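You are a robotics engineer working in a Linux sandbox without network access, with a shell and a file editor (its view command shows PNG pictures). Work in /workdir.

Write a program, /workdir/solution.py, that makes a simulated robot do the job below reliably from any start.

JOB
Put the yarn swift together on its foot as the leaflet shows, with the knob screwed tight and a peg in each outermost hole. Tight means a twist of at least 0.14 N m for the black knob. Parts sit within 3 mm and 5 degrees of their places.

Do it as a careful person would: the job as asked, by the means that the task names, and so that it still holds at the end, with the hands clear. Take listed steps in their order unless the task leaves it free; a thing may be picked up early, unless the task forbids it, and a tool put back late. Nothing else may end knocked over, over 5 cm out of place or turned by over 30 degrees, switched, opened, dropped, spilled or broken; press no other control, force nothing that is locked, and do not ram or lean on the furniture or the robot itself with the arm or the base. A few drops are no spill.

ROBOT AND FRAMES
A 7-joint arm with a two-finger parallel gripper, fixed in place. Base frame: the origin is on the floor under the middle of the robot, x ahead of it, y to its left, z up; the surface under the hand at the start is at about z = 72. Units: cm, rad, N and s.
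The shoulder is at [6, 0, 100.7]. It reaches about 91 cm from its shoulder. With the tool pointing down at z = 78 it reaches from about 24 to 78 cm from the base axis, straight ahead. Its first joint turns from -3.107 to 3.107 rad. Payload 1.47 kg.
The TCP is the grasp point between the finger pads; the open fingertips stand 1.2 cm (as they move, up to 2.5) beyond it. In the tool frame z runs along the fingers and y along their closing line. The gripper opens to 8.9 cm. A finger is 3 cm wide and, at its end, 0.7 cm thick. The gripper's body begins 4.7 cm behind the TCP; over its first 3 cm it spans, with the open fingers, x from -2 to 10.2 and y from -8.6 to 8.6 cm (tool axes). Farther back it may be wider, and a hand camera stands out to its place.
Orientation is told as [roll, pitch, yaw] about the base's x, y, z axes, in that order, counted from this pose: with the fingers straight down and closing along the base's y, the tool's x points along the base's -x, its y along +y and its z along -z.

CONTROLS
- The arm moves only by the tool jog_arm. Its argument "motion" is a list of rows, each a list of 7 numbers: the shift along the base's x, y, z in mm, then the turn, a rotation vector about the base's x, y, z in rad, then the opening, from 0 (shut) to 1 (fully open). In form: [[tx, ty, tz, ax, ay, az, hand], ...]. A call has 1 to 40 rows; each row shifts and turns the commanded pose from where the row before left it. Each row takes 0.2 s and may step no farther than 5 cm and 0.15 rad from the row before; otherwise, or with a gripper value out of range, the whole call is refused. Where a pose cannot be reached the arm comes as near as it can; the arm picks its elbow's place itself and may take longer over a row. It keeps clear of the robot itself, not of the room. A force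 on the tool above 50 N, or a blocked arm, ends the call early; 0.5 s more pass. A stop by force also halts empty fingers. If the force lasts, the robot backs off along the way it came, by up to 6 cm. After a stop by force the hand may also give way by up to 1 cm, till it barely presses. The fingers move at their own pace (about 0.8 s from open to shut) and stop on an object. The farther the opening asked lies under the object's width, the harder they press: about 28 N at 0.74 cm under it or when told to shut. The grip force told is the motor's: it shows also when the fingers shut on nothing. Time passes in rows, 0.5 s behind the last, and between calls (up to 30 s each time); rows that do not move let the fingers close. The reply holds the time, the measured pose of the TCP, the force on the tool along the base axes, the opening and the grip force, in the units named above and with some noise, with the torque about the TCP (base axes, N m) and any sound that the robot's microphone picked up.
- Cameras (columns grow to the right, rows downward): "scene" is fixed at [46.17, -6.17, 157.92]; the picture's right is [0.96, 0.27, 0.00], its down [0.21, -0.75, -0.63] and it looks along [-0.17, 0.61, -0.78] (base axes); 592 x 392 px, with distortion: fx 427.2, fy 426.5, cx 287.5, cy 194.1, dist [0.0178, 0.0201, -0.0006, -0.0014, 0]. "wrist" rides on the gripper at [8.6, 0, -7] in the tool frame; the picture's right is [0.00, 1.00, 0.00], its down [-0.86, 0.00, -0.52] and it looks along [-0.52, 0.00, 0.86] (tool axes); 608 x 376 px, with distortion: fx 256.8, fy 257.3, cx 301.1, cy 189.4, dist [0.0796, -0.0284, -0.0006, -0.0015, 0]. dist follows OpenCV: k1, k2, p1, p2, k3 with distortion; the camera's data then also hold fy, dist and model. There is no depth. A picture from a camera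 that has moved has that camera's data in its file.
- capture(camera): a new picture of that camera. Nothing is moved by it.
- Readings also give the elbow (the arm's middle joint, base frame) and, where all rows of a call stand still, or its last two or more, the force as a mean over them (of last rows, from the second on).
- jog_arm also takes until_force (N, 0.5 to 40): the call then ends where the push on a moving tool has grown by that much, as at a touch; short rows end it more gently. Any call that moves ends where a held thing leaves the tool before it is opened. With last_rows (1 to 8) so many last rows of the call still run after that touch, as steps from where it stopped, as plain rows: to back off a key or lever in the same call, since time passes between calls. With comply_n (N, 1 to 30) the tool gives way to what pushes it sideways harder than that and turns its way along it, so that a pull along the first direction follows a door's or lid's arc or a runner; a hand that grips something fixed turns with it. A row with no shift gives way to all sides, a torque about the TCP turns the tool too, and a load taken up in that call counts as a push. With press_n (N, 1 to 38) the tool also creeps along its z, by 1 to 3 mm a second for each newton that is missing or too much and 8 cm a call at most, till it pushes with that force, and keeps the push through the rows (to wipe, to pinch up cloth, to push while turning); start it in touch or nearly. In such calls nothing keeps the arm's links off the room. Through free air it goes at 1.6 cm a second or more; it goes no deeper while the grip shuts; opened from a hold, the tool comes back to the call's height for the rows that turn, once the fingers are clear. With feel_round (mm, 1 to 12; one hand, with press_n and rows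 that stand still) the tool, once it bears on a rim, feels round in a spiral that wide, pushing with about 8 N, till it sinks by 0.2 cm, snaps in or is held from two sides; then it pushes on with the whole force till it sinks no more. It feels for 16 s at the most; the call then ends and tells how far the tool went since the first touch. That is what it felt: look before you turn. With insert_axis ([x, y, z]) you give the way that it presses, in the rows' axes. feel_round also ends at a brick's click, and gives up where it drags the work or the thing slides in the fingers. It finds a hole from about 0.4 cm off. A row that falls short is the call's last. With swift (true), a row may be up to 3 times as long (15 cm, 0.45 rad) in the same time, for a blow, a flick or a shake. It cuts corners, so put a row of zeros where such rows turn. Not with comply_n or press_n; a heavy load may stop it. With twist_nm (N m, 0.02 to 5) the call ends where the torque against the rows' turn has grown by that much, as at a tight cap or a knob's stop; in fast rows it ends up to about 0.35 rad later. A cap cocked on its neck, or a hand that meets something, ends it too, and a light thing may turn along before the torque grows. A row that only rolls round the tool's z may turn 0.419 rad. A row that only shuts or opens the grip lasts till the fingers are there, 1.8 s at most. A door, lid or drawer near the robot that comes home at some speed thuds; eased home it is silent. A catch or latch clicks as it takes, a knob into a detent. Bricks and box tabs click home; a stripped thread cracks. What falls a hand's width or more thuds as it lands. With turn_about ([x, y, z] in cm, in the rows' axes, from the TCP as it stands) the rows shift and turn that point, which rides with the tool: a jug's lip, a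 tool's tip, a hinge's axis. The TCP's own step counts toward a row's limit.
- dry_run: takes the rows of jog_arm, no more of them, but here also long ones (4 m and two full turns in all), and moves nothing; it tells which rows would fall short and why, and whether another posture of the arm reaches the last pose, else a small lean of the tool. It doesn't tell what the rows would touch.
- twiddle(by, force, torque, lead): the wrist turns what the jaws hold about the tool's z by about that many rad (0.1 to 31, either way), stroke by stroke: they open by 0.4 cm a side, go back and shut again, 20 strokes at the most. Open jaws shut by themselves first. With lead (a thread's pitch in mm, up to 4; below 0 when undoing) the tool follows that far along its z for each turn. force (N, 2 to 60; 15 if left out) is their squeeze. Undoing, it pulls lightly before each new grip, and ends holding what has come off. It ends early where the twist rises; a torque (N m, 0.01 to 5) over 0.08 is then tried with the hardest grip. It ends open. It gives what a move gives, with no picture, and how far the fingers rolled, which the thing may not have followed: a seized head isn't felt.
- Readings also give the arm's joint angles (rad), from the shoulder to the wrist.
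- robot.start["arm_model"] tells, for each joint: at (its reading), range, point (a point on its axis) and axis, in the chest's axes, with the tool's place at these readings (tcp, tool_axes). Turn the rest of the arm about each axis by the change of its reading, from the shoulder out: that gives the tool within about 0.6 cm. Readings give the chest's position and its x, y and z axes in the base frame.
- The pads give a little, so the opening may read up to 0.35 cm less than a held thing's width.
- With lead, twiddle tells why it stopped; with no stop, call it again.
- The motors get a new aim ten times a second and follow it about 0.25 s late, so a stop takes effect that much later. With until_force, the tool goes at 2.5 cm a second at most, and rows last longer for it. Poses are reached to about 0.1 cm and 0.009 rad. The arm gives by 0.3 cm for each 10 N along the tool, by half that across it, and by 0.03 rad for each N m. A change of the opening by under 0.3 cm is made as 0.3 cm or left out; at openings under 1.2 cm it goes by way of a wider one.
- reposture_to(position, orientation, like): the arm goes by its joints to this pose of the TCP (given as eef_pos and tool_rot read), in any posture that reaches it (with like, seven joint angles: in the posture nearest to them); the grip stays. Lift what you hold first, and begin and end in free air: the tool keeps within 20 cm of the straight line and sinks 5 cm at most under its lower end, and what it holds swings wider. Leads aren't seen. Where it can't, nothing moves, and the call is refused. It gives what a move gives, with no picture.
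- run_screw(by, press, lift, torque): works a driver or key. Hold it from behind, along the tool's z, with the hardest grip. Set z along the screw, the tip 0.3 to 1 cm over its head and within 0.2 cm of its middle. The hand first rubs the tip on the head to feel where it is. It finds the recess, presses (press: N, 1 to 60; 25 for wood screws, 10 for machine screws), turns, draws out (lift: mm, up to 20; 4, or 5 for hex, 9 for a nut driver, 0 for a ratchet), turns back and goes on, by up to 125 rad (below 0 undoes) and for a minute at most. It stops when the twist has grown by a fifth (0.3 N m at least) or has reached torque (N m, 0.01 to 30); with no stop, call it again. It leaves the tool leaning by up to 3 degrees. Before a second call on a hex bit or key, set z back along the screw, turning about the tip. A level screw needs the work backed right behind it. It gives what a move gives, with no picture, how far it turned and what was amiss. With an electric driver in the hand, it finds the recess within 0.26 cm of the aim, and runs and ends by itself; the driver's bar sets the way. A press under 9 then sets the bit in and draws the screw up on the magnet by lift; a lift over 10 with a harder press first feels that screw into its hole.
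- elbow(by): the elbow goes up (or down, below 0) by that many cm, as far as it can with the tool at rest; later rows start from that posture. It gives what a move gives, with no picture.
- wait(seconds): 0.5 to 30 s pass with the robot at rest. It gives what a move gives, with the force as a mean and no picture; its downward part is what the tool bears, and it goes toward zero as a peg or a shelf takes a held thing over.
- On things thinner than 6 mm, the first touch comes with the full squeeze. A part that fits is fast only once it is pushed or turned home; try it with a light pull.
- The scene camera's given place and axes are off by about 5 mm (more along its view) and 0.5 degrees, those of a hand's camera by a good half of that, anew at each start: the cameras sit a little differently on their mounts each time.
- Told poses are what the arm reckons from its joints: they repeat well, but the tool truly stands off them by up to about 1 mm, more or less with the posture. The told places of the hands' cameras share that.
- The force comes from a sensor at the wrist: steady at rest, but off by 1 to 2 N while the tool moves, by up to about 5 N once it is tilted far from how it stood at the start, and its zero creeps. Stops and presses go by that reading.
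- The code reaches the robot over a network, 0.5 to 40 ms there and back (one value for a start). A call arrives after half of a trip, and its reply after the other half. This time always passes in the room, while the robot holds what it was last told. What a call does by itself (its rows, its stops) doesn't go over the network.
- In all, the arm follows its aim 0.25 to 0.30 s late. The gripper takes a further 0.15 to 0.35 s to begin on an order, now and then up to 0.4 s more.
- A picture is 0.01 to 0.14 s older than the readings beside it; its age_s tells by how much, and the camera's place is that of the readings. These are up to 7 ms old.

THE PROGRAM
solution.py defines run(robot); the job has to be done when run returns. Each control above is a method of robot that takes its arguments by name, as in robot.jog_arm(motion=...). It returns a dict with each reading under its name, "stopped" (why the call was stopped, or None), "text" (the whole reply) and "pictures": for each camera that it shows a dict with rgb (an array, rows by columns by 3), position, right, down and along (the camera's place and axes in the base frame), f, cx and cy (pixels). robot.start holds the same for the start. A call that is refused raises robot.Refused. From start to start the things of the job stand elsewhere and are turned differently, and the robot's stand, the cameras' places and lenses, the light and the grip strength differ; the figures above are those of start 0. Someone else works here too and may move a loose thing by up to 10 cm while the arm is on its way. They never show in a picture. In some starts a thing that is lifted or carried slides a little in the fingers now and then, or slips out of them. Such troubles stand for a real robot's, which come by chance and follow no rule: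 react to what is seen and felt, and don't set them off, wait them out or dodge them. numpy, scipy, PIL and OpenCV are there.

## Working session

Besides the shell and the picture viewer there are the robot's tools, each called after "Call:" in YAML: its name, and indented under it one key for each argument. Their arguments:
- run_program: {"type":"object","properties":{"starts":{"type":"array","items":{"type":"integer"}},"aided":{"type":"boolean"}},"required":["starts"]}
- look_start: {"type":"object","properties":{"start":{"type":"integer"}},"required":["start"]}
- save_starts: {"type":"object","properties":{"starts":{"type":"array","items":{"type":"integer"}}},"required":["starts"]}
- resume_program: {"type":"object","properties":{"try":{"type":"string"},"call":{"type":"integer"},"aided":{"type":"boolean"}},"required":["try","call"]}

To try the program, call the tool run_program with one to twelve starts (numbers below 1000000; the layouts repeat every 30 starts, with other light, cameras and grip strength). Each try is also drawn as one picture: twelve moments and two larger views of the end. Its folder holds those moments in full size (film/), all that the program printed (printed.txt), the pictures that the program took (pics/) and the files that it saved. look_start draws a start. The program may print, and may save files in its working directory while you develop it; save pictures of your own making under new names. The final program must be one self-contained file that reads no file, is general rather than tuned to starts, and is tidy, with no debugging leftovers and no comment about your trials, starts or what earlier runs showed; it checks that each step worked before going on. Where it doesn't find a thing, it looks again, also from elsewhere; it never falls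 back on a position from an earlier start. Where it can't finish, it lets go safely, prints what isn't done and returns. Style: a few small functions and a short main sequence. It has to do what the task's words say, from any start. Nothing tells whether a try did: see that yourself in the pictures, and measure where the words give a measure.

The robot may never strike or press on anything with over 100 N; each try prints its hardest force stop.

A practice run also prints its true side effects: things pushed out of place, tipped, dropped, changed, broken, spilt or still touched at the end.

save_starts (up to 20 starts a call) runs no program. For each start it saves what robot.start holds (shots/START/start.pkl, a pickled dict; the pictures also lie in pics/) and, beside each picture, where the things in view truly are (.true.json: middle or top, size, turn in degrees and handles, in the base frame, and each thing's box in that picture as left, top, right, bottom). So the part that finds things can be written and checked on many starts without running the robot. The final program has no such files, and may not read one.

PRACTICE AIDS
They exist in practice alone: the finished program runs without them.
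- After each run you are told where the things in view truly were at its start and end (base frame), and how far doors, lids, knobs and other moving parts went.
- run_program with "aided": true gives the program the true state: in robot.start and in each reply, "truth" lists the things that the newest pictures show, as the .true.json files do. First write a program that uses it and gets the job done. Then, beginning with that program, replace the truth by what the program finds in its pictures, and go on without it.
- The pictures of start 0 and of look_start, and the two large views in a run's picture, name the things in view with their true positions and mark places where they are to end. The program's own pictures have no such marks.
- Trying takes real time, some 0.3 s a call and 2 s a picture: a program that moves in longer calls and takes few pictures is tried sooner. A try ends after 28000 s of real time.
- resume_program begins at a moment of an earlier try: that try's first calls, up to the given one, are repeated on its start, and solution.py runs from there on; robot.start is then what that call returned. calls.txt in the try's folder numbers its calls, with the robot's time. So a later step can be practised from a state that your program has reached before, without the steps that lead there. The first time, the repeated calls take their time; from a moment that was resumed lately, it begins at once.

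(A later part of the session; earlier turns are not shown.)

```bash
cd /workdir && cat src/c_find.py src/d_plan.py src/e_hand.py
```

```text
# ------------------------------------------------------------------ finding

def find_foot(view):
    """The orange disc on the blue table, or None."""
    step = 0.5
    grid = floor_grid((10, 0), 85, step, TABLE + 1.2)
    warm, table, _ = view.sample(["warm", "table"], grid)
    warm = np.minimum(warm, 1.0)
    score = ring_mean(warm, 0, 5.5, step) - ring_mean(warm, 7, 9, step)
    found = peaks(score * (ring_mean(table, 7, 11, step) > 0.25), grid, 0.5, 10)
    return flat(at_height(found[0][1], TABLE)) if found else None


def find_leaflet(views, foot):
    """The leaflet's lower edge: a white border of known length that faces the foot. Or None."""
    step, best, found = 0.4, 0.4, None
    across, deep = np.meshgrid(np.arange(-45, 45, step), np.arange(7, 40, step))
    points = np.dstack([deep, across, 0 * deep])
    for angle in bearing(foot.at - SHOULDER) + np.radians(np.arange(-60, 61, 1.5)):
        frame = flat(foot.at, angle)
        white, seen = np.sum([v.sample(["white"], frame.place(points)) for v in views], axis=0)
        white = cv2.blur(white / np.maximum(seen, 1), (int(2 * LEAFLET_HALF / step), 2))
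        score = white[3:] - white[:-3]
        if score.max() > best:
            best = score.max()
            found = flat(frame.place(points[1:-2].reshape(-1, 3)[score.argmax()]), angle)
    return found


def find_arm(kind, views, foot, z=TABLE):
    """The arm with its underside at height z, by the pattern of its holes: a list of one pose or none."""
    grid = floor_grid(foot.at, 55, 0.12, z + ARM_HEIGHT)
    bar = np.array([[x, y, ARM_HEIGHT] for x in np.arange(-18, 18.1, 1.0) for y in (-0.8, 0.8)])
    guesses = []
    for view in views:
        score, wood = hole_scores(view, grid, 0.12)
        right_tone = (wood > 0.42) if kind == "pale" else (wood < 0.42)
        holes = np.array([point for _, point in peaks(score * right_tone, grid, 0.2, 1.5)[:40]])
        for first, second in permutations(holes, 2):
            for inner, outer in ((4, 5), (5, 6), (4, 6)):
                if abs(apart(first, second) - HOLES[outer] + HOLES[inner]) < 0.4:
                    angle = bearing(second - first)
                    pose = flat(at_height(first - HOLES[inner] * heading(angle), z), angle)
                    hits = np.sum(apart(pose.place(hole_points(kind))[:, None], holes).min(1) < 0.6)
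                    timber, seen = np.sum([v.sample(["timber"], pose.place(bar)) for v in views], axis=0)
                    guesses.append((hits + 12 * timber.sum() / max(seen.sum(), 1), pose))
    score, pose = max(guesses, key=lambda guess: guess[0], default=(0, None))
    return [pose] if score > 11.5 else []


def find_cross(views, foot):
    """The direction of the dark arm on the spindle: a list of one angle or none."""
    angles = np.radians(np.arange(0, 180, 1.0))
    bar = np.array([[x, y, CROSS_TOP - TABLE] for x in np.r_[-18:-6.5, 7:18.5] for y in (-0.9, 0.9)])
    points = np.array([flat(foot.at, angle).place(bar) for angle in angles])
    timber, wood, seen = np.sum([view.sample(["timber", "wood"], points) for view in views], axis=(0, 3))
    score = (timber - np.maximum(wood - 0.3 * seen, 0)) / np.maximum(seen, 1)
    score = gaussian_filter1d(score, 1.5, mode="wrap")
    return [angles[score.argmax()]] if score.max() > 0.6 else []


def find_discs(kind, views, foot):
    """Places where the washer or the knob seems to lie, the likeliest first."""
    step, name, z = 0.25, {"washer": "gold", "knob": "black"}[kind], {"washer": 1.0, "knob": 1.3}[kind]
    grid = floor_grid(foot.at, 50, step, TABLE + z)
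    scores = []
    for view in views:
        shade, table, _ = view.sample([name, "table"], grid)
        score = ring_mean(shade, 0, 1.4, step) - ring_mean(shade, 2.4, 3.2, step)
        scores.append(score * (ring_mean(table, 0, 8, step) > 0.15))
    score = 0.7 * np.max(scores, axis=0) + 0.3 * np.mean(scores, axis=0)
    return [flat(at_height(point, TABLE + 0.4)) for _, point in peaks(score, grid, 0.3, 3)]


def find_standing_pegs(views, foot):
    """Pegs in their block: places whose whole upright line looks orange from every side."""
    heights = PEG_IN_BLOCK + np.linspace(2.3, 9.7, 7)
    grid = floor_grid(foot.at, 36, 0.2, PEG_IN_BLOCK)
    orange, seen = np.sum([view.sample(["orange"], grid + (z - PEG_IN_BLOCK) * UP)
                           for view in views for z in heights], axis=0)
    score = cv2.GaussianBlur(orange / np.maximum(seen, 2 * len(heights)), (0, 0), 1.5)
    return [flat(point) for _, point in peaks(score * (apart(grid, foot.at) > 8), grid, 0.6, 2.8)]




# ------------------------------------------------------------------ room and reach

def tool(at, facing, lean=0.0, roll=0.0):
    """A pose of the TCP. The camera is on the side that it faces; lean tips the fingers that way."""
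    return Pose(np.array(at, float), Rotation.from_euler("xyz", [roll, lean, facing + np.pi]).as_matrix() @ DOWNWARD)


def tool_angles(pose):
    """(facing, lean, roll), with facing counted so that the wrist never turns through its stop."""
    roll, lean, yaw = Rotation.from_matrix(pose.axes @ DOWNWARD).as_euler("xyz")
    outward = bearing(pose.at - SHOULDER)
    return np.array([outward + wrapped(yaw + np.pi - outward), lean, roll])


def wrist_twist(pose):
    return abs(tool_angles(pose)[0] - bearing(pose.at - SHOULDER))


def stretch(pose):
    """The distance that upper arm and forearm have to span."""
    along = pose.axes[:, 2]
    wrist = pose.at - 24.7 * along - SHOULDER
    return np.hypot(wrist @ along, np.linalg.norm(np.cross(wrist, along)) - 7.6)


def within_reach(pose):
    """The pose, drawn toward the shoulder as far as need be."""
    while stretch(pose) > LONGEST_STRETCH:
        pose = Pose(pose.at - 0.3 * heading(bearing(pose.at - SHOULDER)), pose.axes)
    return pose


def between(start, end, step):
    """Poses on the straight way from start to end, a row's step apart."""
    first, last = tool_angles(start), tool_angles(end)
    count = int(max(np.linalg.norm(end.at - start.at) / step, np.linalg.norm(last - first) / 0.12)) + 1
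    return [tool(start.at + t * (end.at - start.at), *(first + t * (last - first)))
            for t in np.arange(1, count + 1) / count]


# For collisions, a body is a set of upright cylinders: rows of x, y, z, radius and half height.
BULK = {
    "foot": [(0, 0, top / 2, radius, top / 2) for radius, top in ((6.3, 1.5), (5, 1.9), (3.2, 3), (2.1, 5.2), (0.5, 8.7))],
    "washer": [(0, 0, 0.25, 1.7, 0.25)],
    "knob": [(0, 0, 1.0, 1.55, 1.0)],
    "peg": [(0, 0, z, 0.88, 0.88) for z in np.linspace(0.88, 9.12, 6)],
    "block": [(0, 0, 0.5, 2.0, 1.0)],
    **dict.fromkeys(ARMS, [(x, 0, 0.9, 1.4, 0.9) for x in np.linspace(-17.3, 17.3, 29)]),
}


@cache
def hand_bulk(opening):
    """The fingers, the gripper's body with the camera, and the wrist, in the tool frame."""
    rows = []
    for thick, start, end in FINGER:
        radius = min(thick / 2, 0.75)
        for x, out, back in product(np.linspace(radius - 1.5, 1.5 - radius, 4), {radius, thick - radius},
                                    (start + radius, end - radius)):
            rows += [(x, side * (opening / 2 + out), fingertip(opening) - back, radius, radius) for side in (-1, 1)]
    rows += [(x, y, -5.7, 1.0, 1.0) for x, y in product(np.linspace(-1, 9.2, 7), np.linspace(-4, 4, 6))]
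    rows += [(x, y, -10.2, 2.5, 2.5) for x, y in product(np.linspace(-2, 8.2, 4), np.linspace(-4.2, 4.2, 4))]
    return np.array(rows + [(0, 0, z, 6.5, 6.5) for z in (-17, -25)])


@dataclass(eq=False)
class Part:
    kind: str
    pose: Pose

    def bulk(self, frame=Pose(np.zeros(3))):
        rows = np.array(BULK[self.kind], float)
        return np.c_[(frame @ self.pose).place(rows[:, :3]), rows[:, 3:]]


@dataclass
class Bench:
    """What is known of the table. Fitted parts turn with the cross and are given in its frame."""
    foot: Pose
    cross: Pose = None
    leaflet: Pose = None
    loose: list = field(default_factory=list)
    fitted: list = field(default_factory=list)
    views: list = field(default_factory=list)

    def obstacles(self, but=None):
        return np.vstack([Part("foot", self.foot).bulk()] + [part.bulk(self.cross) for part in self.fitted]
                         + [part.bulk() for part in self.loose if part is not but])

    def hand_gaps(self, pose, opening, obstacles):
        """As gaps, for the hand at a pose; the last column is the sloping leaflet."""
        rows = hand_bulk(opening)
        body = np.c_[pose.place(rows[:, :3]), rows[:, 3:]]
        beside, above = gaps(body, obstacles)
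        depth, side, height = self.leaflet.local(body[:, :3]).T
        slope = np.minimum((depth + body[:, 3] + 1.0) / LEAFLET_DEPTH, 1.0) * LEAFLET_HEIGHT
        return np.c_[beside, abs(side) - body[:, 3] - LEAFLET_HALF - 1.5], np.c_[above, height - body[:, 3] / 2 - slope]


def of_kind(parts, *kinds):
    return [part for part in parts if part.kind in kinds]


def gaps(body, obstacles):
    """How far each cylinder of a body stays beside, and above, each obstacle."""
    beside = apart(body[:, None], obstacles) - body[:, 3:4] - obstacles[:, 3]
    return beside, body[:, 2:3] - body[:, 4:5] - obstacles[:, 2] - obstacles[:, 4]


def lift_needed(beside, above):
    return np.max(1.2 - above[beside < 1.5], initial=0.0)


# ------------------------------------------------------------------ choosing grips

# Where the pads take a part (in its frame), how far behind the fingertips that lies, and the opening before.
HOLD = {"washer": ((0, 0, 0.25), 0.28, 4.8), "knob": ((0, 0, 1.2), 0.55, 4.6), "peg": ((0, 0, PEG_HEAD), 1.7, 2.8),
        "dark": ((-2.0, 0, 0.9), 0.65, 4.2), "pale": ((-3.2, 0, 0.9), 0.65, 4.2)}
SPINS = np.radians(np.arange(0, 360, 10))


def rating(bench, pose, opening, obstacles):
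    """How good a pose of the hand is: free of things, upright and easy on the wrist. Below 0 it is unfit."""
    if max(stretch(pose), stretch(pose.raised(12))) > LONGEST_STRETCH or wrist_twist(pose) > 2.3:
        return -9.0
    room = np.maximum(*bench.hand_gaps(pose, opening, obstacles)).min()
    return min(room, 1.2) * (1 - 0.7 * abs(tool_angles(pose)[1])) * (1 - 0.08 * wrist_twist(pose))


def grip_at(part, facing, lean):
    """The pose of the TCP that takes a part, with the fingertips clear of the table."""
    point, inset, _ = HOLD[part.kind]
    frame = flat(part.pose.at, facing) if part.kind in ARMS else part.pose
    axes = tool(part.pose.at, facing, lean).axes
    tips = frame.place(point) + inset * axes[:, 2]
    tips[2] = max(tips[2], TABLE + (0.12 if part.kind == "washer" else 0.22) + 1.5 * abs(np.sin(lean)))
    return Pose(tips - fingertip(WIDTH[part.kind]) * axes[:, 2], axes)


def in_fingers(grip, part):
    """The part in the frame of a tool that has shut on it, which centres and squares it."""
    seen = grip.inverse() @ part.pose
    pitch = np.arctan2(-seen.axes[0, 2], -seen.axes[2, 2])
    return Part(part.kind, Pose(seen.at * [1, 0, 1], turn([0, pitch, 0]) @ DOWNWARD))


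def best_seat(bench, load, seats):
    """Of a part's equal seats, the one that suits the hand best, with its rating."""
    obstacles = bench.obstacles()
    hovering = [(bench.cross @ seat @ load.pose.inverse()).raised(HOVER[load.kind]) for seat in seats]
    scores = [rating(bench, pose, HOLD[load.kind][2], obstacles) for pose in hovering]
    return max(scores), seats[np.argmax(scores)]


def best_grip(bench, part, seats=None):
    """(rating, facing, lean) of the best grip on a part from which one of the seats is reached."""
    obstacles = bench.obstacles(but=part)
    facings = part.pose.angle + np.array([0, np.pi]) if part.kind in ARMS else SPINS
    leans = (0.0, 0.1, 0.2) if part.kind == "washer" else np.arange(0, 0.65, 0.1)
    rated = [(rating(bench, grip_at(part, facing, lean), HOLD[part.kind][2], obstacles), facing, lean)
             for lean in leans for facing in facings]
    feasible = {}
    for score, facing, lean in sorted(rated, reverse=True):
        load = in_fingers(grip_at(part, facing, lean), part)
        if seats is not None and lean not in feasible:
            feasible[lean] = best_seat(bench, load, seats)[0] > 0.2
        if score > 0.05 and feasible.get(lean, True):
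            return score, facing, lean
    return -9.0, 0.0, 0.0


# ------------------------------------------------------------------ the hand

class Hand:
    """Moves, grips and takes pictures. What it holds, its load, is given in the tool frame."""

    def __init__(self, robot):
        self.robot, self.reading = robot, robot.start
        self.opening, self.mount = FULL_OPENING, np.zeros(6)
        self.load = self.as_gripped = self.taken_from = None

    @property
    def pose(self):
        roll, lean, yaw = self.reading["tool_rot"]
        return tool(self.reading["eef_pos"], yaw - np.pi, lean, roll)

    @property
    def width(self):
        return self.reading["gripper_width"]

    @property
    def held(self):
        return self.pose @ self.load.pose

    def follow(self, corners, step, **options):
        """Go straight from corner to corner. Returns whether something stopped the hand."""
        poses = [self.pose]
        for corner in corners:
            poses += between(poses[-1], corner, step) + [corner]
        rows = [[*10 * (b.at - a.at), *Rotation.from_matrix(b.axes @ a.axes.T).as_rotvec(), self.opening / FULL_OPENING]
                for a, b in zip(poses, poses[1:] + poses[-1:])]
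        for first in range(0, len(rows), 40):
            self.reading = self.robot.jog_arm(motion=np.array(rows[first:first + 40]).tolist(), **options)
            if self.load and self.width < WIDTH[self.load.kind] - 0.7:
                self.load = None
                raise Trouble("a part slipped out of the fingers")
            if self.reading["stopped"]:
                return True
        return False

    def move(self, *corners, step=3.5):
        if self.follow(corners, step) or np.linalg.norm(self.pose.at - corners[-1].at) > 1.0:
            raise Trouble("the hand did not get where it should")

    def bring(self, goal):
        """Put the load exactly at a pose."""
        self.move(goal @ self.load.pose.inverse(), step=1.5)
        for _ in range(3):
            error = goal.at - self.held.at
            if np.linalg.norm(error) > 0.025:
                self.move(Pose(self.pose.at + error, self.pose.axes))

    def lower(self, goal, force=4.0, step=0.16):
        """Go down to a pose of the TCP, or until something is touched. Returns whether it was."""
        return self.follow([goal, goal], step, until_force=force)

    def feel_round(self, width_mm):
        """Ease the load over an edge of the spindle."""
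        self.reading = self.robot.jog_arm(motion=[[0.0] * 7] * 3, press_n=4.0, feel_round=width_mm, insert_axis=[0, 0, -1])

    def is_held(self):
        """Whether the load resists a small push to either side."""
        rest = self.pose
        held = all(self.follow([rest.nudged(np.array([0, side, 0, 0, 0, 0]))] * 2, 0.1, until_force=2.5) for side in (0.4, -0.4))
        self.move(rest)
        return held

    def open_to(self, opening):
        self.opening, self.load = opening, None
        self.reading = self.robot.jog_arm(motion=[[0.0] * 6 + [opening / FULL_OPENING]] * 3)

    def look(self):
        view = View(self.robot.capture(camera="wrist")["pictures"]["wrist"], self.mount)
        for box in finger_boxes(self.width):
            view.hide(self.pose.place(list(product(*box))))
        return view

    def look_past_peg(self):
        view = self.look()
        view.hide(self.held.place(list(product((-1.0, 1.0), (-1.0, 1.0), (0.0, PEG_LENGTH)))))
        return view


def travel(hand, bench, goal):
    """Go to a pose over all that is in the way, and no higher. An arm is first drawn away from the leaflet."""
    corners, obstacles = [hand.pose, goal], bench.obstacles()
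    if hand.load and hand.load.kind in ARMS:
        behind = bench.leaflet.axes[:, 0]
        corners.insert(1, Pose(hand.pose.at - max((hand.held.at - bench.foot.at) @ behind, 0) * behind, hand.pose.axes))
    level = [Pose(at_height(corner.at, max(hand.pose.at[2], goal.at[2])), corner.axes) for corner in corners]
    lift = 0.0
    for pose in [pose for start, end in zip(level, level[1:]) for pose in between(start, end, 1.5)]:
        lift = max(lift, lift_needed(*bench.hand_gaps(pose, max(hand.opening, round(hand.width)), obstacles)))
        if hand.load:
            lift = max(lift, lift_needed(*gaps(hand.load.bulk(pose), obstacles)))
    hand.move(*[within_reach(corner.raised(lift)) for corner in level], goal)


def look_from(hand, bench, pose):
    """A picture from a pose, or from as near to it as there is room."""
    pose = within_reach(pose)
    travel(hand, bench, within_reach(pose.raised(lift_needed(*bench.hand_gaps(pose, hand.opening, bench.obstacles())))))
    return hand.look()
```

```bash
cd /workdir && cat src/f_survey.py src/g_steps.py; cat dev/hook.py dev/build.sh dev/lib.py dev/pegov.py dev/pegs.py dev/ed.py
```

```text
# ------------------------------------------------------------------ looking over the table

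# How far a part's first guess may be off, in each of its six freedoms.
ON_TABLE = {"washer": [1, 1, 1, 0, 0, 0], "knob": [1, 1, 0, 0, 0, 0], "peg": [0.4, 0.4, 0, 0, 0, 0],
            **dict.fromkeys(ARMS, [1, 1, 0, 0, 0, 0.05])}


def overviews(hand, bench, attempt):
    """Pictures of the table from the left, the middle and the right; every attempt from other places."""
    outward = bench.leaflet.angle if bench.leaflet else bearing(bench.foot.at - SHOULDER)
    frame = flat(bench.foot.at + 5 * bool(attempt) * heading(2.4 * attempt), outward)
    hand.opening = FULL_OPENING
    views = []
    for ahead, aside, facing, lean in ((-4, 20, np.pi / 2, 0), (2, 3, 0, 0.12), (-3, -18, -np.pi / 2, 0)):
        pose = within_reach(tool(frame.place([ahead, aside, 34]), outward + facing, lean))
        hand.move(within_reach(Pose(at_height(hand.pose.at, pose.at[2]), hand.pose.axes)), pose)
        views.append(hand.look())
    return views


def sight(kind, bench):
    """The loose parts of a kind that the last overviews show."""
    views, foot, fitted = bench.views, bench.foot, of_kind(bench.fitted, kind)
    if kind == "peg":
        guesses = [guess for guess in find_standing_pegs(views, foot)
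                   if all(apart(guess.at, bench.cross.place(peg.pose.at)) > 1.5 for peg in fitted)]
    elif kind in ARMS:
        guesses = find_arm(kind, views, foot)
    else:
        guesses = find_discs(kind, views, foot)[:3]
    if kind == "knob":
        heights = [measure(kind, guess, views, [1, 1, 0.5, 0, 0, 0])[0].at[2] for guess in guesses]
        guesses = [flat(at_height(guess.at, TABLE + BOARD * (z > TABLE + BOARD / 2))) for guess, z in zip(guesses, heights)]
    fits = [measure(kind, guess, views, ON_TABLE[kind]) for guess in guesses]
    return [Part(kind, pose) for pose, share in fits if share > 0.4][:KIT[kind] - len(fitted)]


def sight_cross(bench, views, near_hub=True):
    """Measure the spindle's place and how the arms on it have turned."""
    foot, share = measure("foot", bench.foot, views, [0.1, 0.1, 0, 0, 0, 0], 0.3) if near_hub else (None, 0)
    cross = flat(at_height((foot if share > 0.3 else bench.foot).at, SEAT["dark"]), bench.cross.angle)
    arms, play = len(of_kind(bench.fitted, *ARMS)), 0.03 if near_hub else 0.1
    if arms:
        cross, share = measure("dark" if arms == 1 else "cross", cross, views, [play, play, 0, 0, 0, 0.2])
    if share > 0.4:
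        bench.cross = cross


def is_seated(bench, part):
    """Whether the last overviews show a part in its seat."""
    seat = bench.cross @ part.pose
    pose, share = measure(part.kind, seat, bench.views, [0.1, 0.1, 0.5, 0.02, 0.02, 0.02 * (part.kind in ARMS)])
    return share > 0.35 and np.linalg.norm(pose.at - seat.at) < 0.35


def survey(hand, bench, placed=None):
    """Find the leaflet, the cross and all loose parts, and see whether a part just placed sits.

    While something is missing, look again from elsewhere.
    """
    for attempt in range(4):
        bench.views = overviews(hand, bench, attempt)
        bench.leaflet = find_leaflet(bench.views, bench.foot) or bench.leaflet
        if placed and placed not in bench.fitted:
            bench.fitted.append(placed)
        if of_kind(bench.fitted, *ARMS):
            for angle in find_cross(bench.views, bench.foot):
                bench.cross = flat(bench.cross.at, bench.cross.angle + wrapped(angle - bench.cross.angle, np.pi))
            sight_cross(bench, bench.views)
        bench.fitted = [part for part in bench.fitted if (part is not placed and part.kind != "peg") or is_seated(bench, part)]
        for view in bench.views:
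            view.hide(leaflet_corners(bench.leaflet))
        bench.loose = [part for kind in KIT if len(of_kind(bench.fitted, kind)) < KIT[kind]
                       for part in sight(kind, bench)]
        bench.loose += [Part("block", peg.pose) for peg in of_kind(bench.loose, "peg")]
        missing = [kind for kind in KIT if len(of_kind(bench.loose + bench.fitted, kind)) < KIT[kind]]
        if not missing:
            return
    raise Trouble("not found: " + ", ".join(missing))


def get_bearings(hand):
    """Find the foot and the leaflet, and calibrate the wrist camera."""
    foot = find_foot(View(hand.robot.start["pictures"]["scene"]))
    outward = bearing(foot.at - SHOULDER)
    above = within_reach(tool(foot.at + 34 * UP, outward))
    hand.reading = hand.robot.reposture_to(position=above.at.tolist(), orientation=[0.0, 0.0, float(outward - np.pi)],
                                           like=[float(outward), 0.3, 0.0, 1.4, 0.0, 1.1, 0.0])
    bench = Bench(foot)
    for attempt in range(4):
        views = overviews(hand, bench, attempt)
        bench.foot = measure("foot", find_foot(views[1]) or bench.foot, views, [1, 1, 0, 0, 0, 0], 1.2)[0]
        bench.leaflet = find_leaflet(views, bench.foot)
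        if bench.leaflet is None:
            continue
        for view in views:
            view.hide(leaflet_corners(bench.leaflet))
        arms = {kind: pose for kind in ARMS for pose in find_arm(kind, views, bench.foot)}
        if not arms:
            continue
        nearest = min(arms.values(), key=lambda arm: apart(arm.at, SHOULDER))
        outward = bearing(nearest.at - SHOULDER)
        for facing in outward + np.array([-np.pi / 2, 0, np.pi / 2]):
            views.append(look_from(hand, bench, tool(nearest.at - 6 * heading(outward) + 21 * UP, facing)))
        hand.mount, misfit_px = calibrate(views, arms)
        bench.foot, share = measure("foot", bench.foot, views, [1, 1, 0, 0, 0, 0], 1.0)
        if misfit_px < 0.5 and share > 0.5:
            bench.cross = flat(at_height(bench.foot.at, SEAT["dark"]))
            return bench
    raise Trouble("the foot, the leaflet or the arms are not to be made out")


# ------------------------------------------------------------------ taking and fitting parts

IN_HAND = {"washer": [0.3, 0.3, 0.3, 0, 0, 0], "knob": [0.3, 0.3, 0.1, 0, 0, 0], "peg": [0.3, 0.3, 0.02, 0.05, 0.05, 0],
           **dict.fromkeys(ARMS, [0.5, 0.05, 0.4, 0, 0.07, 0.005])}
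# Heights above its seat: where a part meets its mate, and under which it has passed every edge.
ENTRY = {"washer": 3.5, "dark": 3.0, "pale": 2.1, "knob": 1.1, "peg": TENON}
CLEAR = {"washer": 0.8, "dark": 0.6, "pale": 0.5}
PEG_STAGES = (0.55, 0.85, 1.3)
SEARCH = [np.zeros(3)] * 2 + [radius * heading(a) for radius, count in ((0.16, 6), (0.32, 12))
                              for a in np.linspace(0, 2 * np.pi, count, endpoint=False)]


def pick(hand, bench, part, seats=None):
    """Measure a loose part from both sides and from just above, take it and lift it off."""
    score, facing, lean = best_grip(bench, part, seats)
    if score < 0:
        raise Trouble(f"no room to take the {part.kind}")
    above = grip_at(part, facing, lean).raised(10)
    views = [look_from(hand, bench, above.nudged(np.array([0, side, 0, 0, 0, 0]))) for side in (-7, 7)]
    part.pose, share = measure(part.kind, part.pose, views, ON_TABLE[part.kind], 0.6)
    score, facing, lean = best_grip(bench, part, seats)
    if share < 0.4 or score < 0:
        raise Trouble(f"the {part.kind} is not where it was")
    hand.opening = HOLD[part.kind][2]
    travel(hand, bench, grip_at(part, facing, lean).raised(4.5))
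    if measure(part.kind, part.pose, [hand.look()], 0.1 * np.array(ON_TABLE[part.kind]), 0.3)[1] < 0.35:
        raise Trouble(f"the {part.kind} has moved")
    if hand.lower(grip_at(part, facing, lean), force=5.0, step=0.3):
        raise Trouble(f"the fingers met something at the {part.kind}")
    hand.open_to(0.0)
    if abs(hand.width - WIDTH[part.kind]) > 0.35:
        hand.open_to(HOLD[part.kind][2])
        raise Trouble(f"the fingers missed the {part.kind}")
    bench.loose.remove(part)
    hand.load = in_fingers(hand.pose, part)
    hand.as_gripped, hand.taken_from = hand.load.pose, hand.held
    hand.move(hand.pose.raised(3.0), step=1.0)


def sight_load(hand, view):
    """Measure how the part sits in the fingers, where it may have slid."""
    kind = hand.load.kind
    slides = (0, -0.5, 0.5, -1, 1) if kind in ARMS else (0,)
    guesses = [hand.pose @ hand.as_gripped @ flat((slid, 0, 0)) for slid in slides] + [hand.held]
    pose, share = max((measure(kind, guess, [view], IN_HAND[kind], 0.7) for guess in guesses), key=lambda fit: round(fit[1], 1))
    if share > 0.3:
        hand.load.pose = hand.pose.inverse() @ pose


def sight_seat(hand, bench, seat):
    """Hold the load over its seat and measure both in one picture. Returns the seat's place in the room."""
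    travel(hand, bench, (bench.cross @ seat @ hand.load.pose.inverse()).raised(HOVER[hand.load.kind]))
    view = hand.look()
    sight_load(hand, view)
    sight_cross(bench, [view])
    return bench.cross @ seat


def gauge_peg(hand, bench, seat):
    """The camera cannot tell how far down the peg hangs, so feel that on top of the knob."""
    top = Pose(at_height(bench.cross.at, KNOB_TOP), (bench.cross @ seat).axes)
    travel(hand, bench, (top @ hand.load.pose.inverse()).raised(1.5))
    sight_load(hand, hand.look())
    hand.bring(top.raised(1.0))
    if not hand.lower(hand.pose.raised(-2.0), force=2.0, step=0.08):
        raise Trouble("the peg does not hang as it should")
    view = hand.look()
    ray = hand.held.at - view.camera.at
    felt = Pose(view.camera.at + ray * (KNOB_TOP - view.camera.at[2]) / ray[2], hand.held.axes)
    hand.load.pose = hand.as_gripped = hand.pose.inverse() @ measure("peg", felt, [view], IN_HAND["peg"], 0.4)[0]
    hand.move(hand.pose.raised(1.5), step=0.5)


def sight_hole(hand, bench, seat):
    """As sight_seat, for a peg. It is gauged first, and again if it slides on its way."""
    for _ in range(4):
        gauge_peg(hand, bench, seat)
        hover = (bench.cross @ seat @ hand.load.pose.inverse()).raised(HOVER["peg"])
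        travel(hand, bench, Pose(hover.at - 1.2 * heading(tool_angles(hover)[0]), hover.axes))
        view = hand.look()
        sight_load(hand, view)
        sight_cross(bench, [view], near_hub=False)
        goal = bench.cross @ seat
        hole = centre_hole(view, goal.at + TENON * UP, goal.axes)
        if np.linalg.norm(hand.load.pose.at - hand.as_gripped.at) < 0.15:
            return Pose(hole - TENON * UP, goal.axes) if apart(hole, goal.at) < 0.5 else goal
    raise Trouble("the peg keeps sliding in the fingers")


def let_go(hand):
    hand.open_to(HOLD[hand.load.kind][2])


def sink(hand, goal):
    """Lower the load until it is at goal or gets no farther. Returns how high above goal it stays."""
    height = hand.held.at[2] - goal.at[2]
    for _ in range(4):
        before, touched = height, hand.lower(hand.pose.raised(-height), force=3.0)
        height = hand.held.at[2] - goal.at[2]
        if not touched or not 0.15 < height < before - 0.15:
            break
    return height


def slip_on(hand, goal):
    """Slide the washer or an arm down the spindle, which has a step in it."""
    kind = hand.load.kind
    for _ in range(3):
        height = sink(hand, goal)
        if not CLEAR[kind] < height < ENTRY[kind] - 0.5:
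            return height < CLEAR[kind]
        hand.feel_round(1.5)
    return False


def set_on_thread(hand, goal):
    for _ in range(2):
        if sink(hand, goal) < ENTRY["knob"] + 0.2 and hand.is_held():
            return True
        hand.feel_round(3.0)
    return hand.is_held()


def guide_in(hand, goal, hub):
    """Lower a peg in stages, watching the arm under it. That yields to the least push, and its swing tosses pegs out."""
    arm, level = flat(hub, bearing(goal.at - hub)), hand.look_past_peg()
    for depth in PEG_STAGES:
        hand.lower(hand.pose.raised(CROSS_TOP - depth - hand.held.at[2]), force=2.5, step=0.08)
        if depth < PEG_STAGES[-1] and sag_between(level, hand.look_past_peg(), arm) > 0.2:
            return False
    return True


def insert(hand, bench, seats):
    """Carry the load to the best of its seats and lower it in, trying round about if it misses."""
    kind, seat = hand.load.kind, best_seat(bench, hand.load, seats)[1]
    for offset in SEARCH:
        goal = (sight_hole if kind == "peg" else sight_seat)(hand, bench, seat) @ flat(offset)
        hand.bring(goal.raised(ENTRY[kind] + 0.4))
        lower_in = {"knob": set_on_thread, "peg": partial(guide_in, hub=bench.cross.at)}.get(kind, slip_on)
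        if lower_in(hand, goal):
            let_go(hand)
            return Part(kind, seat)
        hand.move(hand.pose.raised(goal.at[2] + ENTRY[kind] + 0.6 - hand.held.at[2]), step=0.1)
    raise Trouble(f"the {kind} does not find its seat")


def tighten(hand, bench):
    """Screw the knob down from straight above until the twist rises."""
    knob = Part("knob", flat(at_height(bench.cross.at, KNOB_ON_THREAD)))
    grip = grip_at(knob, tool_angles(hand.pose)[0], 0.0)
    hand.move(grip, step=0.5)
    hand.move(grip)
    for _ in range(5):
        hand.reading = hand.robot.twiddle(by=15.0, force=15.0, torque=TIGHT, lead=1.25)
        hand.opening = hand.width
        if hand.reading["stopped"]:
            break
    if "torque asked" not in (hand.reading["stopped"] or ""):
        raise Trouble("the knob does not come tight")
    if abs(grip.at[2] - hand.pose.at[2] - (KNOB_ON_THREAD - SEAT["knob"])) > 0.35:
        raise Trouble("the knob has not run down its thread")


def fit(hand, bench, kind, seats):
    """Take a part of a kind and set it in. Returns it as it should now sit."""
    part = max(of_kind(bench.loose, kind), key=lambda part: best_grip(bench, part, seats)[0])
    pick(hand, bench, part, seats)
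    part = insert(hand, bench, seats)
    if kind == "knob":
        tighten(hand, bench)
    hand.move(hand.pose.raised(4.0), step=1.0)
    return part


def cross_merit(bench, angle, knob):
    """How well a cross at this angle keeps clear of the pegs and the loose arms and lets the hand get at the knob."""
    trial = replace(bench, cross=flat(bench.cross.at, angle), fitted=[Part(kind, SEATS[kind][0]) for kind in ARMS],
                    loose=of_kind(bench.loose, "peg", "block", "knob"))
    arms = np.vstack([arm.bulk(trial.cross) for arm in trial.fitted])
    to_pegs = min([gaps(arms, peg.bulk())[0].min() for peg in of_kind(bench.loose, "peg")], default=9.0)
    to_pale = min([gaps(trial.fitted[0].bulk(trial.cross), arm.bulk())[0].min() for arm in of_kind(bench.loose, "pale")])
    farthest = apart(trial.cross.place(hole_points("cross")), SHOULDER).max()
    to_knob = best_grip(trial, knob)[0] if knob else 1.0
    return min(to_pegs / 3, to_pale / 1.5, to_knob / 0.7, 1.0) + 0.01 * to_pegs - 0.02 * (farthest - apart(bench.foot.at, SHOULDER) - 12)


def best_cross(bench, knob):
    return max((cross_merit(bench, angle, knob), angle) for angle in np.radians(np.arange(0, 180, 7.5)))


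def free_spot(bench):
    """A place on the bare table, near the foot, that stays free when the cross is on."""
    spots = [bench.cross.place(radius * heading(angle)) for radius in (11, 13, 15, 17, 19)
             for angle in np.radians([a + b for a in (45, 135, 225, 315) for b in (-12, 0, 12)])]
    spots = [at_height(spot, TABLE) for spot in spots]
    disc = np.array([radius * heading(angle) for radius in (1.5, 3, 4.5) for angle in SPINS[::3]])

    def merit(spot):
        table, seen = np.sum([view.sample(["table"], spot + disc) for view in bench.views], axis=0)
        room = gaps(Part("knob", flat(spot)).bulk(), bench.obstacles())[0].min()
        to_leaflet = -bench.leaflet.local(spot)[0]
        return 10 * table.sum() / max(seen.sum(), 1) + 0.3 * min(room, 5, to_leaflet - 6) - 0.02 * apart(spot, SHOULDER)

    return max(spots, key=merit)


def put_down(hand, bench, spot):
    """Set the load down at a pose and draw the hand back."""
    travel(hand, bench, (spot @ hand.load.pose.inverse()).raised(3.0))
    if sink(hand, spot) > 0.8:
        hand.feel_round(3.0)
    let_go(hand)
    hand.move(hand.pose.raised(4.0), step=1.0)


def lay_out_cross(hand, bench):
    """Choose how the cross is to stand; move the knob aside if it would be in the way."""
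    knob = of_kind(bench.loose, "knob")[0]
    merit, angle = best_cross(bench, knob)
    if merit < 0.8:
        bench.cross = flat(bench.cross.at, best_cross(bench, None)[1])
        pick(hand, bench, knob)
        put_down(hand, bench, Pose(free_spot(bench), hand.held.axes))
        survey(hand, bench)
    else:
        bench.cross = flat(bench.cross.at, angle)


def spun(point):
    return [flat(point, angle) for angle in SPINS]


SEATS = {"washer": spun((SEAT["washer"] - SEAT["dark"]) * UP), "knob": spun((SEAT["knob"] - SEAT["dark"]) * UP),
         "dark": [flat(0 * UP, angle) for angle in (0, np.pi)], "pale": [flat(0 * UP, angle) for angle in (np.pi / 2, -np.pi / 2)]}


def next_hole(bench):
    """An empty outermost hole: opposite a lone peg, so that the cross stays level, and the one by the block last."""
    holes = [HOLES[-1] * heading(k * np.pi / 2) + (SEAT["peg"] - SEAT["dark"]) * UP for k in range(4)]
    block = np.mean([peg.pose.at for peg in of_kind(bench.loose, "peg")], axis=0)
    last = np.argmin(apart(bench.cross.place(holes), block))
    filled = [any(apart(hole, peg.pose.at) < 1 for peg in of_kind(bench.fitted, "peg")) for hole in holes]
    empty = [k for k in (last + np.array([1, 3, 2, 0])) % 4 if not filled[k]]
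    return holes[max(empty, key=lambda k: filled[(k + 2) % 4])]


def fit_all(hand, bench, kind):
    """Fit the parts of a kind until the pictures show them seated; after trouble, look over the table and try again."""
    for _ in range(KIT[kind] + 5):
        part = None
        try:
            part = fit(hand, bench, kind, spun(next_hole(bench)) if kind == "peg" else SEATS[kind])
        except Trouble as trouble:
            print(f"{trouble}; looking again")
            if hand.load:
                put_down(hand, bench, hand.taken_from)
        survey(hand, bench, part)
        if len(of_kind(bench.fitted, kind)) == KIT[kind]:
            return
    raise Trouble(f"the {kind} is not fitted")


def run(robot):
    hand = Hand(robot)
    try:
        bench = get_bearings(hand)
        survey(hand, bench)
        for kind in KIT:
            if kind == "dark":
                lay_out_cross(hand, bench)
            fit_all(hand, bench, kind)
        print("done")
    except Trouble as trouble:
        print("Not done:", trouble)


# ---- practice only: logging
import pickle as _pk, time as _tm, traceback as _tb
_LOG = open('log.txt', 'w'); _PICS = []; _S = {'truth': {}, 'n': 0}
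np.set_printoptions(suppress=True, linewidth=220, precision=2)
def _log(*a): print(*a, file=_LOG, flush=True)
class _Rec:
    def __init__(s, r): s.r = r; s.start = r.start; s.Refused = r.Refused; s.last = r.start
    def __getattr__(s, name):
        def call(**k):
            r = getattr(s.r, name)(**k); _S['n'] += 1
            if name == 'capture':
                p = r['pictures'][k['camera']]; h = _S.get('hand')
                _PICS.append(dict(pic={**p, 'rgb': cv2.imencode('.png', p['rgb'])[1]}, reading={a: b for a, b in s.last.items() if a not in ('pictures', 'text')}, truth=r.get('truth'), n=_S['n'], mount=h.mount.copy(),
                                  load=None if h.load is None else (h.load.kind, h.load.pose.at.copy(), h.load.pose.axes.copy())))
                _S['truth'] = r.get('truth') or []
                _log(f"  [{_S['n']}] pic {len(_PICS) - 1}", s.last['eef_pos'], s.last['tool_rot'])
            else:
                s.last = r; extra = [l for l in r['text'].split('\n') if l.startswith('heard')]
                if r['stopped'] or extra or name != 'jog_arm' or k.get('until_force') or k.get('press_n'):
                    _log(f"  [{_S['n']}] {name} t={r['clock']}", r['eef_pos'], 'F', r['contact_force'], 'w', r['gripper_width'], (r['stopped'] or '').replace('the force on the tool changed by as much as was asked', 'TOUCH').split('; the commanded')[0][:110], extra or '', r.get('fingers rolled', ''), r.get('the tool went since the first touch', ''))
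            return r
        return call
_NAME = {'washer': 'brass washer', 'knob': 'black knob', 'dark': 'dark swift arm', 'pale': 'pale swift arm', 'peg': 'swift peg', 'cross': 'dark swift arm'}
_MID = {'washer': .25, 'knob': 1.0, 'dark': .9, 'pale': .9, 'peg': 5.0, 'cross': .9}
def _vs(kind, pose):
    T = [t for t in _S['truth'] if t['name'] == _NAME.get(kind) and 'yaw' in t]
    if not T: return ''
    c = pose.place([0, 0, _MID[kind]]); t = min(T, key=lambda t: np.linalg.norm(c - t['centre']))
    a = '' if kind in SHAPE else f" dyaw {np.degrees(wrapped(pose.angle - np.radians(t['yaw'] + 90), np.pi)):.1f}"
    return f"| err {c - t['centre']}{a} truetilt {t['tilt']}"
def _wrap(name, show):
    f = globals()[name]
    def g(*a, **k):
        if show is None: _log(name, *[x for x in a if isinstance(x, str)], *[x.kind for x in a if isinstance(x, Part)])
        r = f(*a, **k)
        if show and not (name == 'measure' and _S.get('quiet')): _log('   ', name, show(r, *a, **k))
        return r
    globals()[name] = g
_wrap('measure', lambda r, kind, pose, views, *a: f"{kind} {r[0].at} ang {np.degrees(r[0].angle):.1f} tilt {np.degrees(r[0].tilt):.1f} moved {r[0].at - pose.at} share {r[1]:.2f} views {len(views)} {_vs(kind, r[0])}")
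_wrap('calibrate', lambda r, *a: r)
_wrap('best_cross', lambda r, *a: np.round(r, 2))
_wrap('find_cross', lambda r, *a: np.degrees(r))
_wrap('is_seated', lambda r, *a: r)
for _n in ('survey', 'pick', 'insert', 'tighten', 'put_down'): _wrap(_n, None)
_sight = sight
def sight(kind, *a):
    _S['quiet'] = True; r = _sight(kind, *a); _S['quiet'] = False
    _log('    sight', kind, *[f"{p.pose.at} {_vs(kind, p.pose)[5:].split('truetilt')[0]};" for p in r]); return r
_init = Hand.__init__
def _hinit(s, r): _init(s, r); _S['hand'] = s
Hand.__init__ = _hinit
_lg = let_go
def let_go(hand): _log('    let_go', hand.load.kind, hand.held.at, 'F', hand.reading['contact_force']); _lg(hand)
_di = guide_in
def guide_in(hand, goal, hub):
    look = hand.look_past_peg
    def spy():
        v = look(); T = [t for t in _S['truth'] if 'yaw' in t]
        _log('      peg at', hand.held.at - goal.at, 'face', round(np.degrees(wrapped(tool_angles(hand.pose)[0] - bearing(goal.at - hub)))), 'arms', [t['foot_top_z'] for t in T if 'arm' in t['name']], 'pegs', [(t['centre'][2], t['tilt']) for t in T if t['name'] == 'swift peg' and t['centre'][2] != 77.5]); return v
    hand.look_past_peg = spy; r = _di(hand, goal, hub); del hand.look_past_peg; _log('    drop_in', r); return r
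_wrap('sag_between', lambda r, *a: f'{r:.2f}')
_gp = gauge_peg
def gauge_peg(hand, bench, seat):
    a = hand.held.axes.T @ (hand.pose @ hand.as_gripped).at; T = hand.pose; b = hand.as_gripped.at; _gp(hand, bench, seat); _log('    gauge', hand.pose.axes @ (hand.as_gripped.at - b), 'lean', round(tool_angles(hand.pose)[1], 2))
_wrap('sight_hole', lambda r, hand, bench, seat: f"{r.at} shift {r.at - (bench.cross @ seat).at}")
_wrap('sight_seat', lambda r, hand, bench, seat: f"{r.at} shift {r.at - (bench.cross @ seat).at}")
_fa = fit_all
def fit_all(hand, bench, kind): _pk.dump((hand.mount, _dump(bench)), open(f"state_{kind}.pkl", 'wb')); _log('STATE', kind, _S['n']); _fa(hand, bench, kind)
def _dump(b): d = lambda p: (p.at, p.axes); return d(b.foot), d(b.cross), d(b.leaflet), [(p.kind, d(p.pose)) for p in b.loose], [(p.kind, d(p.pose)) for p in b.fitted]
def _load(robot, path):
    hand = Hand(robot); hand.mount, s = _pk.load(open(path, 'rb'))
    return hand, Bench(*[Pose(*x) for x in s[:3]], *[[Part(k, Pose(*x)) for k, x in l] for l in s[3:]])
_run = run; _print = print
def print(*a, **k):
    _print(*a, **k)
    if 'file' not in k: _log('PRINT', *a)
def run(robot):
    t0 = _tm.time()
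    try: _run(_Rec(robot))
    except Exception: _log(_tb.format_exc()); raise
    finally:
        _pk.dump(_PICS, open('pics.pkl', 'wb')); _log('real', round(_tm.time() - t0), 'cpu', round(_tm.process_time()), 'calls', _S['n'], 'pics', len(_PICS))
#!/bin/bash
cd /workdir; cat src/*.py > solution.py
if [ "$1" != final ]; then cat dev/hook.py $2 >> solution.py; fi
python -m py_compile solution.py && wc -l solution.py
import glob, pickle, time, sys
exec(''.join(open(f).read() for f in sorted(glob.glob('/workdir/src/*.py'))))
sys.path.insert(0,'/workdir/dev')
from mont import mont
np.set_printoptions(suppress=True,linewidth=220,precision=2)
def tool_of(l): return Pose(np.array(l['eef_pos']),Rotation.from_euler('xyz',l['tool_rot']).as_matrix()@np.diag([-1.,1,-1]))
def mkview(r,l,mount=np.zeros(6),leaf=None):
    v=View(r['pictures']['wrist'],mount)
    for b in finger_boxes(l['gripper_width']): v.hide(tool_of(l).place(list(product(*b))))
    if leaf is not None: v.hide(leaflet_corners(leaf))
    return v
def rundir(a): return sorted(glob.glob(f'/workdir/runs/{a}*'))[-1] if not a.startswith('runs') else a
def pics(run):
    P=pickle.load(open(rundir(run)+'/pics.pkl','rb'))
    for p in P: p['pic']['rgb']=cv2.imdecode(p['pic']['rgb'],1)
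    return P
def pv(p,leaf=None): return mkview({'pictures':{'wrist':p['pic']}},p['reading'],p['mount'],leaf)
def held(p): return tool_of(p['reading'])@Pose(*p['load'][1:])
def bgr(p,name='',draw=None):
    im=np.ascontiguousarray(p['pic']['rgb'][:,:,::-1])
    if draw: draw(im)
    im=np.ascontiguousarray(im[::-1,::-1]); cv2.putText(im,str(name),(5,366),0,0.6,(0,255,255),1); return im
from lib import *
def crop(p,pose,S=4,raw=False):
    v=pv(p); c=v.project(pose.place([0,0,5.5])).astype(int); x0,y0=c[0]-32,max(c[1]-75,0)
    im=p['pic']['rgb'][y0:y0+150,x0:x0+64,::-1]; im=cv2.resize((255*(im/255.)**0.6).astype(np.uint8),None,fx=S,fy=S,interpolation=cv2.INTER_CUBIC)
    pts,n=outline(v,'peg',pose)
    for q in v.project(pose.place(pts)): cv2.circle(im,tuple(np.round(((q-[x0,y0]+.5)*S-.5)).astype(int)),1,(0,255,0),-1)
    return np.ascontiguousarray(im[::-1,::-1])
if __name__=='__main__':
  ims=[]
  for a in sys.argv[1:]:
    run,i=a.split(':'); P=pics('runs/'+run)
    for k in map(int,i.split(',')):
        p=P[k]; nxt=P[k+1] if P[k+1]['load'] else p
        ims.append(crop(p,tool_of(p['reading'])@Pose(*nxt['load'][1:])))
  cv2.imwrite('/workdir/tmp/a.png',np.hstack(ims))
import re,sys,glob
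for run in sorted(glob.glob(f'/workdir/runs/{sys.argv[1]}*')):
    L=open(run+'/log.txt').read().split('STATE peg')[-1].split('\n'); out=[]; cur=''
    for l in L:
        m=re.search(r'peg at \[(.*?)\] face (\S+) arms (.*) pegs (.*)',l)
        if m:
            arms=eval(m[3]); sag=max([77.7-a[0] for a in arms]+[0]); 
            if not cur: cur=f"f{m[2]}:"
            cur+=f" {sag:.1f}"
        if 'sag_between' in l: cur+='('+l.split()[-1]+')'
        if 'gauge' in l: out.append('g'+re.sub(' +',' ',l.split('gauge ')[1].split(' lean')[0]))
        if 'drop_in' in l: out.append(cur+(' OK' if 'True' in l else ' miss')); cur=''
        if 'PRINT' in l: out.append(l[6:30])
        if 'heard' in l: out.append('HEARD'+l.split('heard')[1][:12])
        if 'is_seated False' in l and out[-1]!='NS': out.append('NS')
    print(run.split('_')[-1], ' | '.join(out))
def sub(f, a, b):
    f = '/workdir/src/' + f if not f.startswith('dev') else '/workdir/' + f
    import glob; f = glob.glob(f + '*')[0]
    s = open(f).read(); assert s.count(a) == 1, (f, a, s.count(a)); open(f, 'w').write(s.replace(a, b))
```

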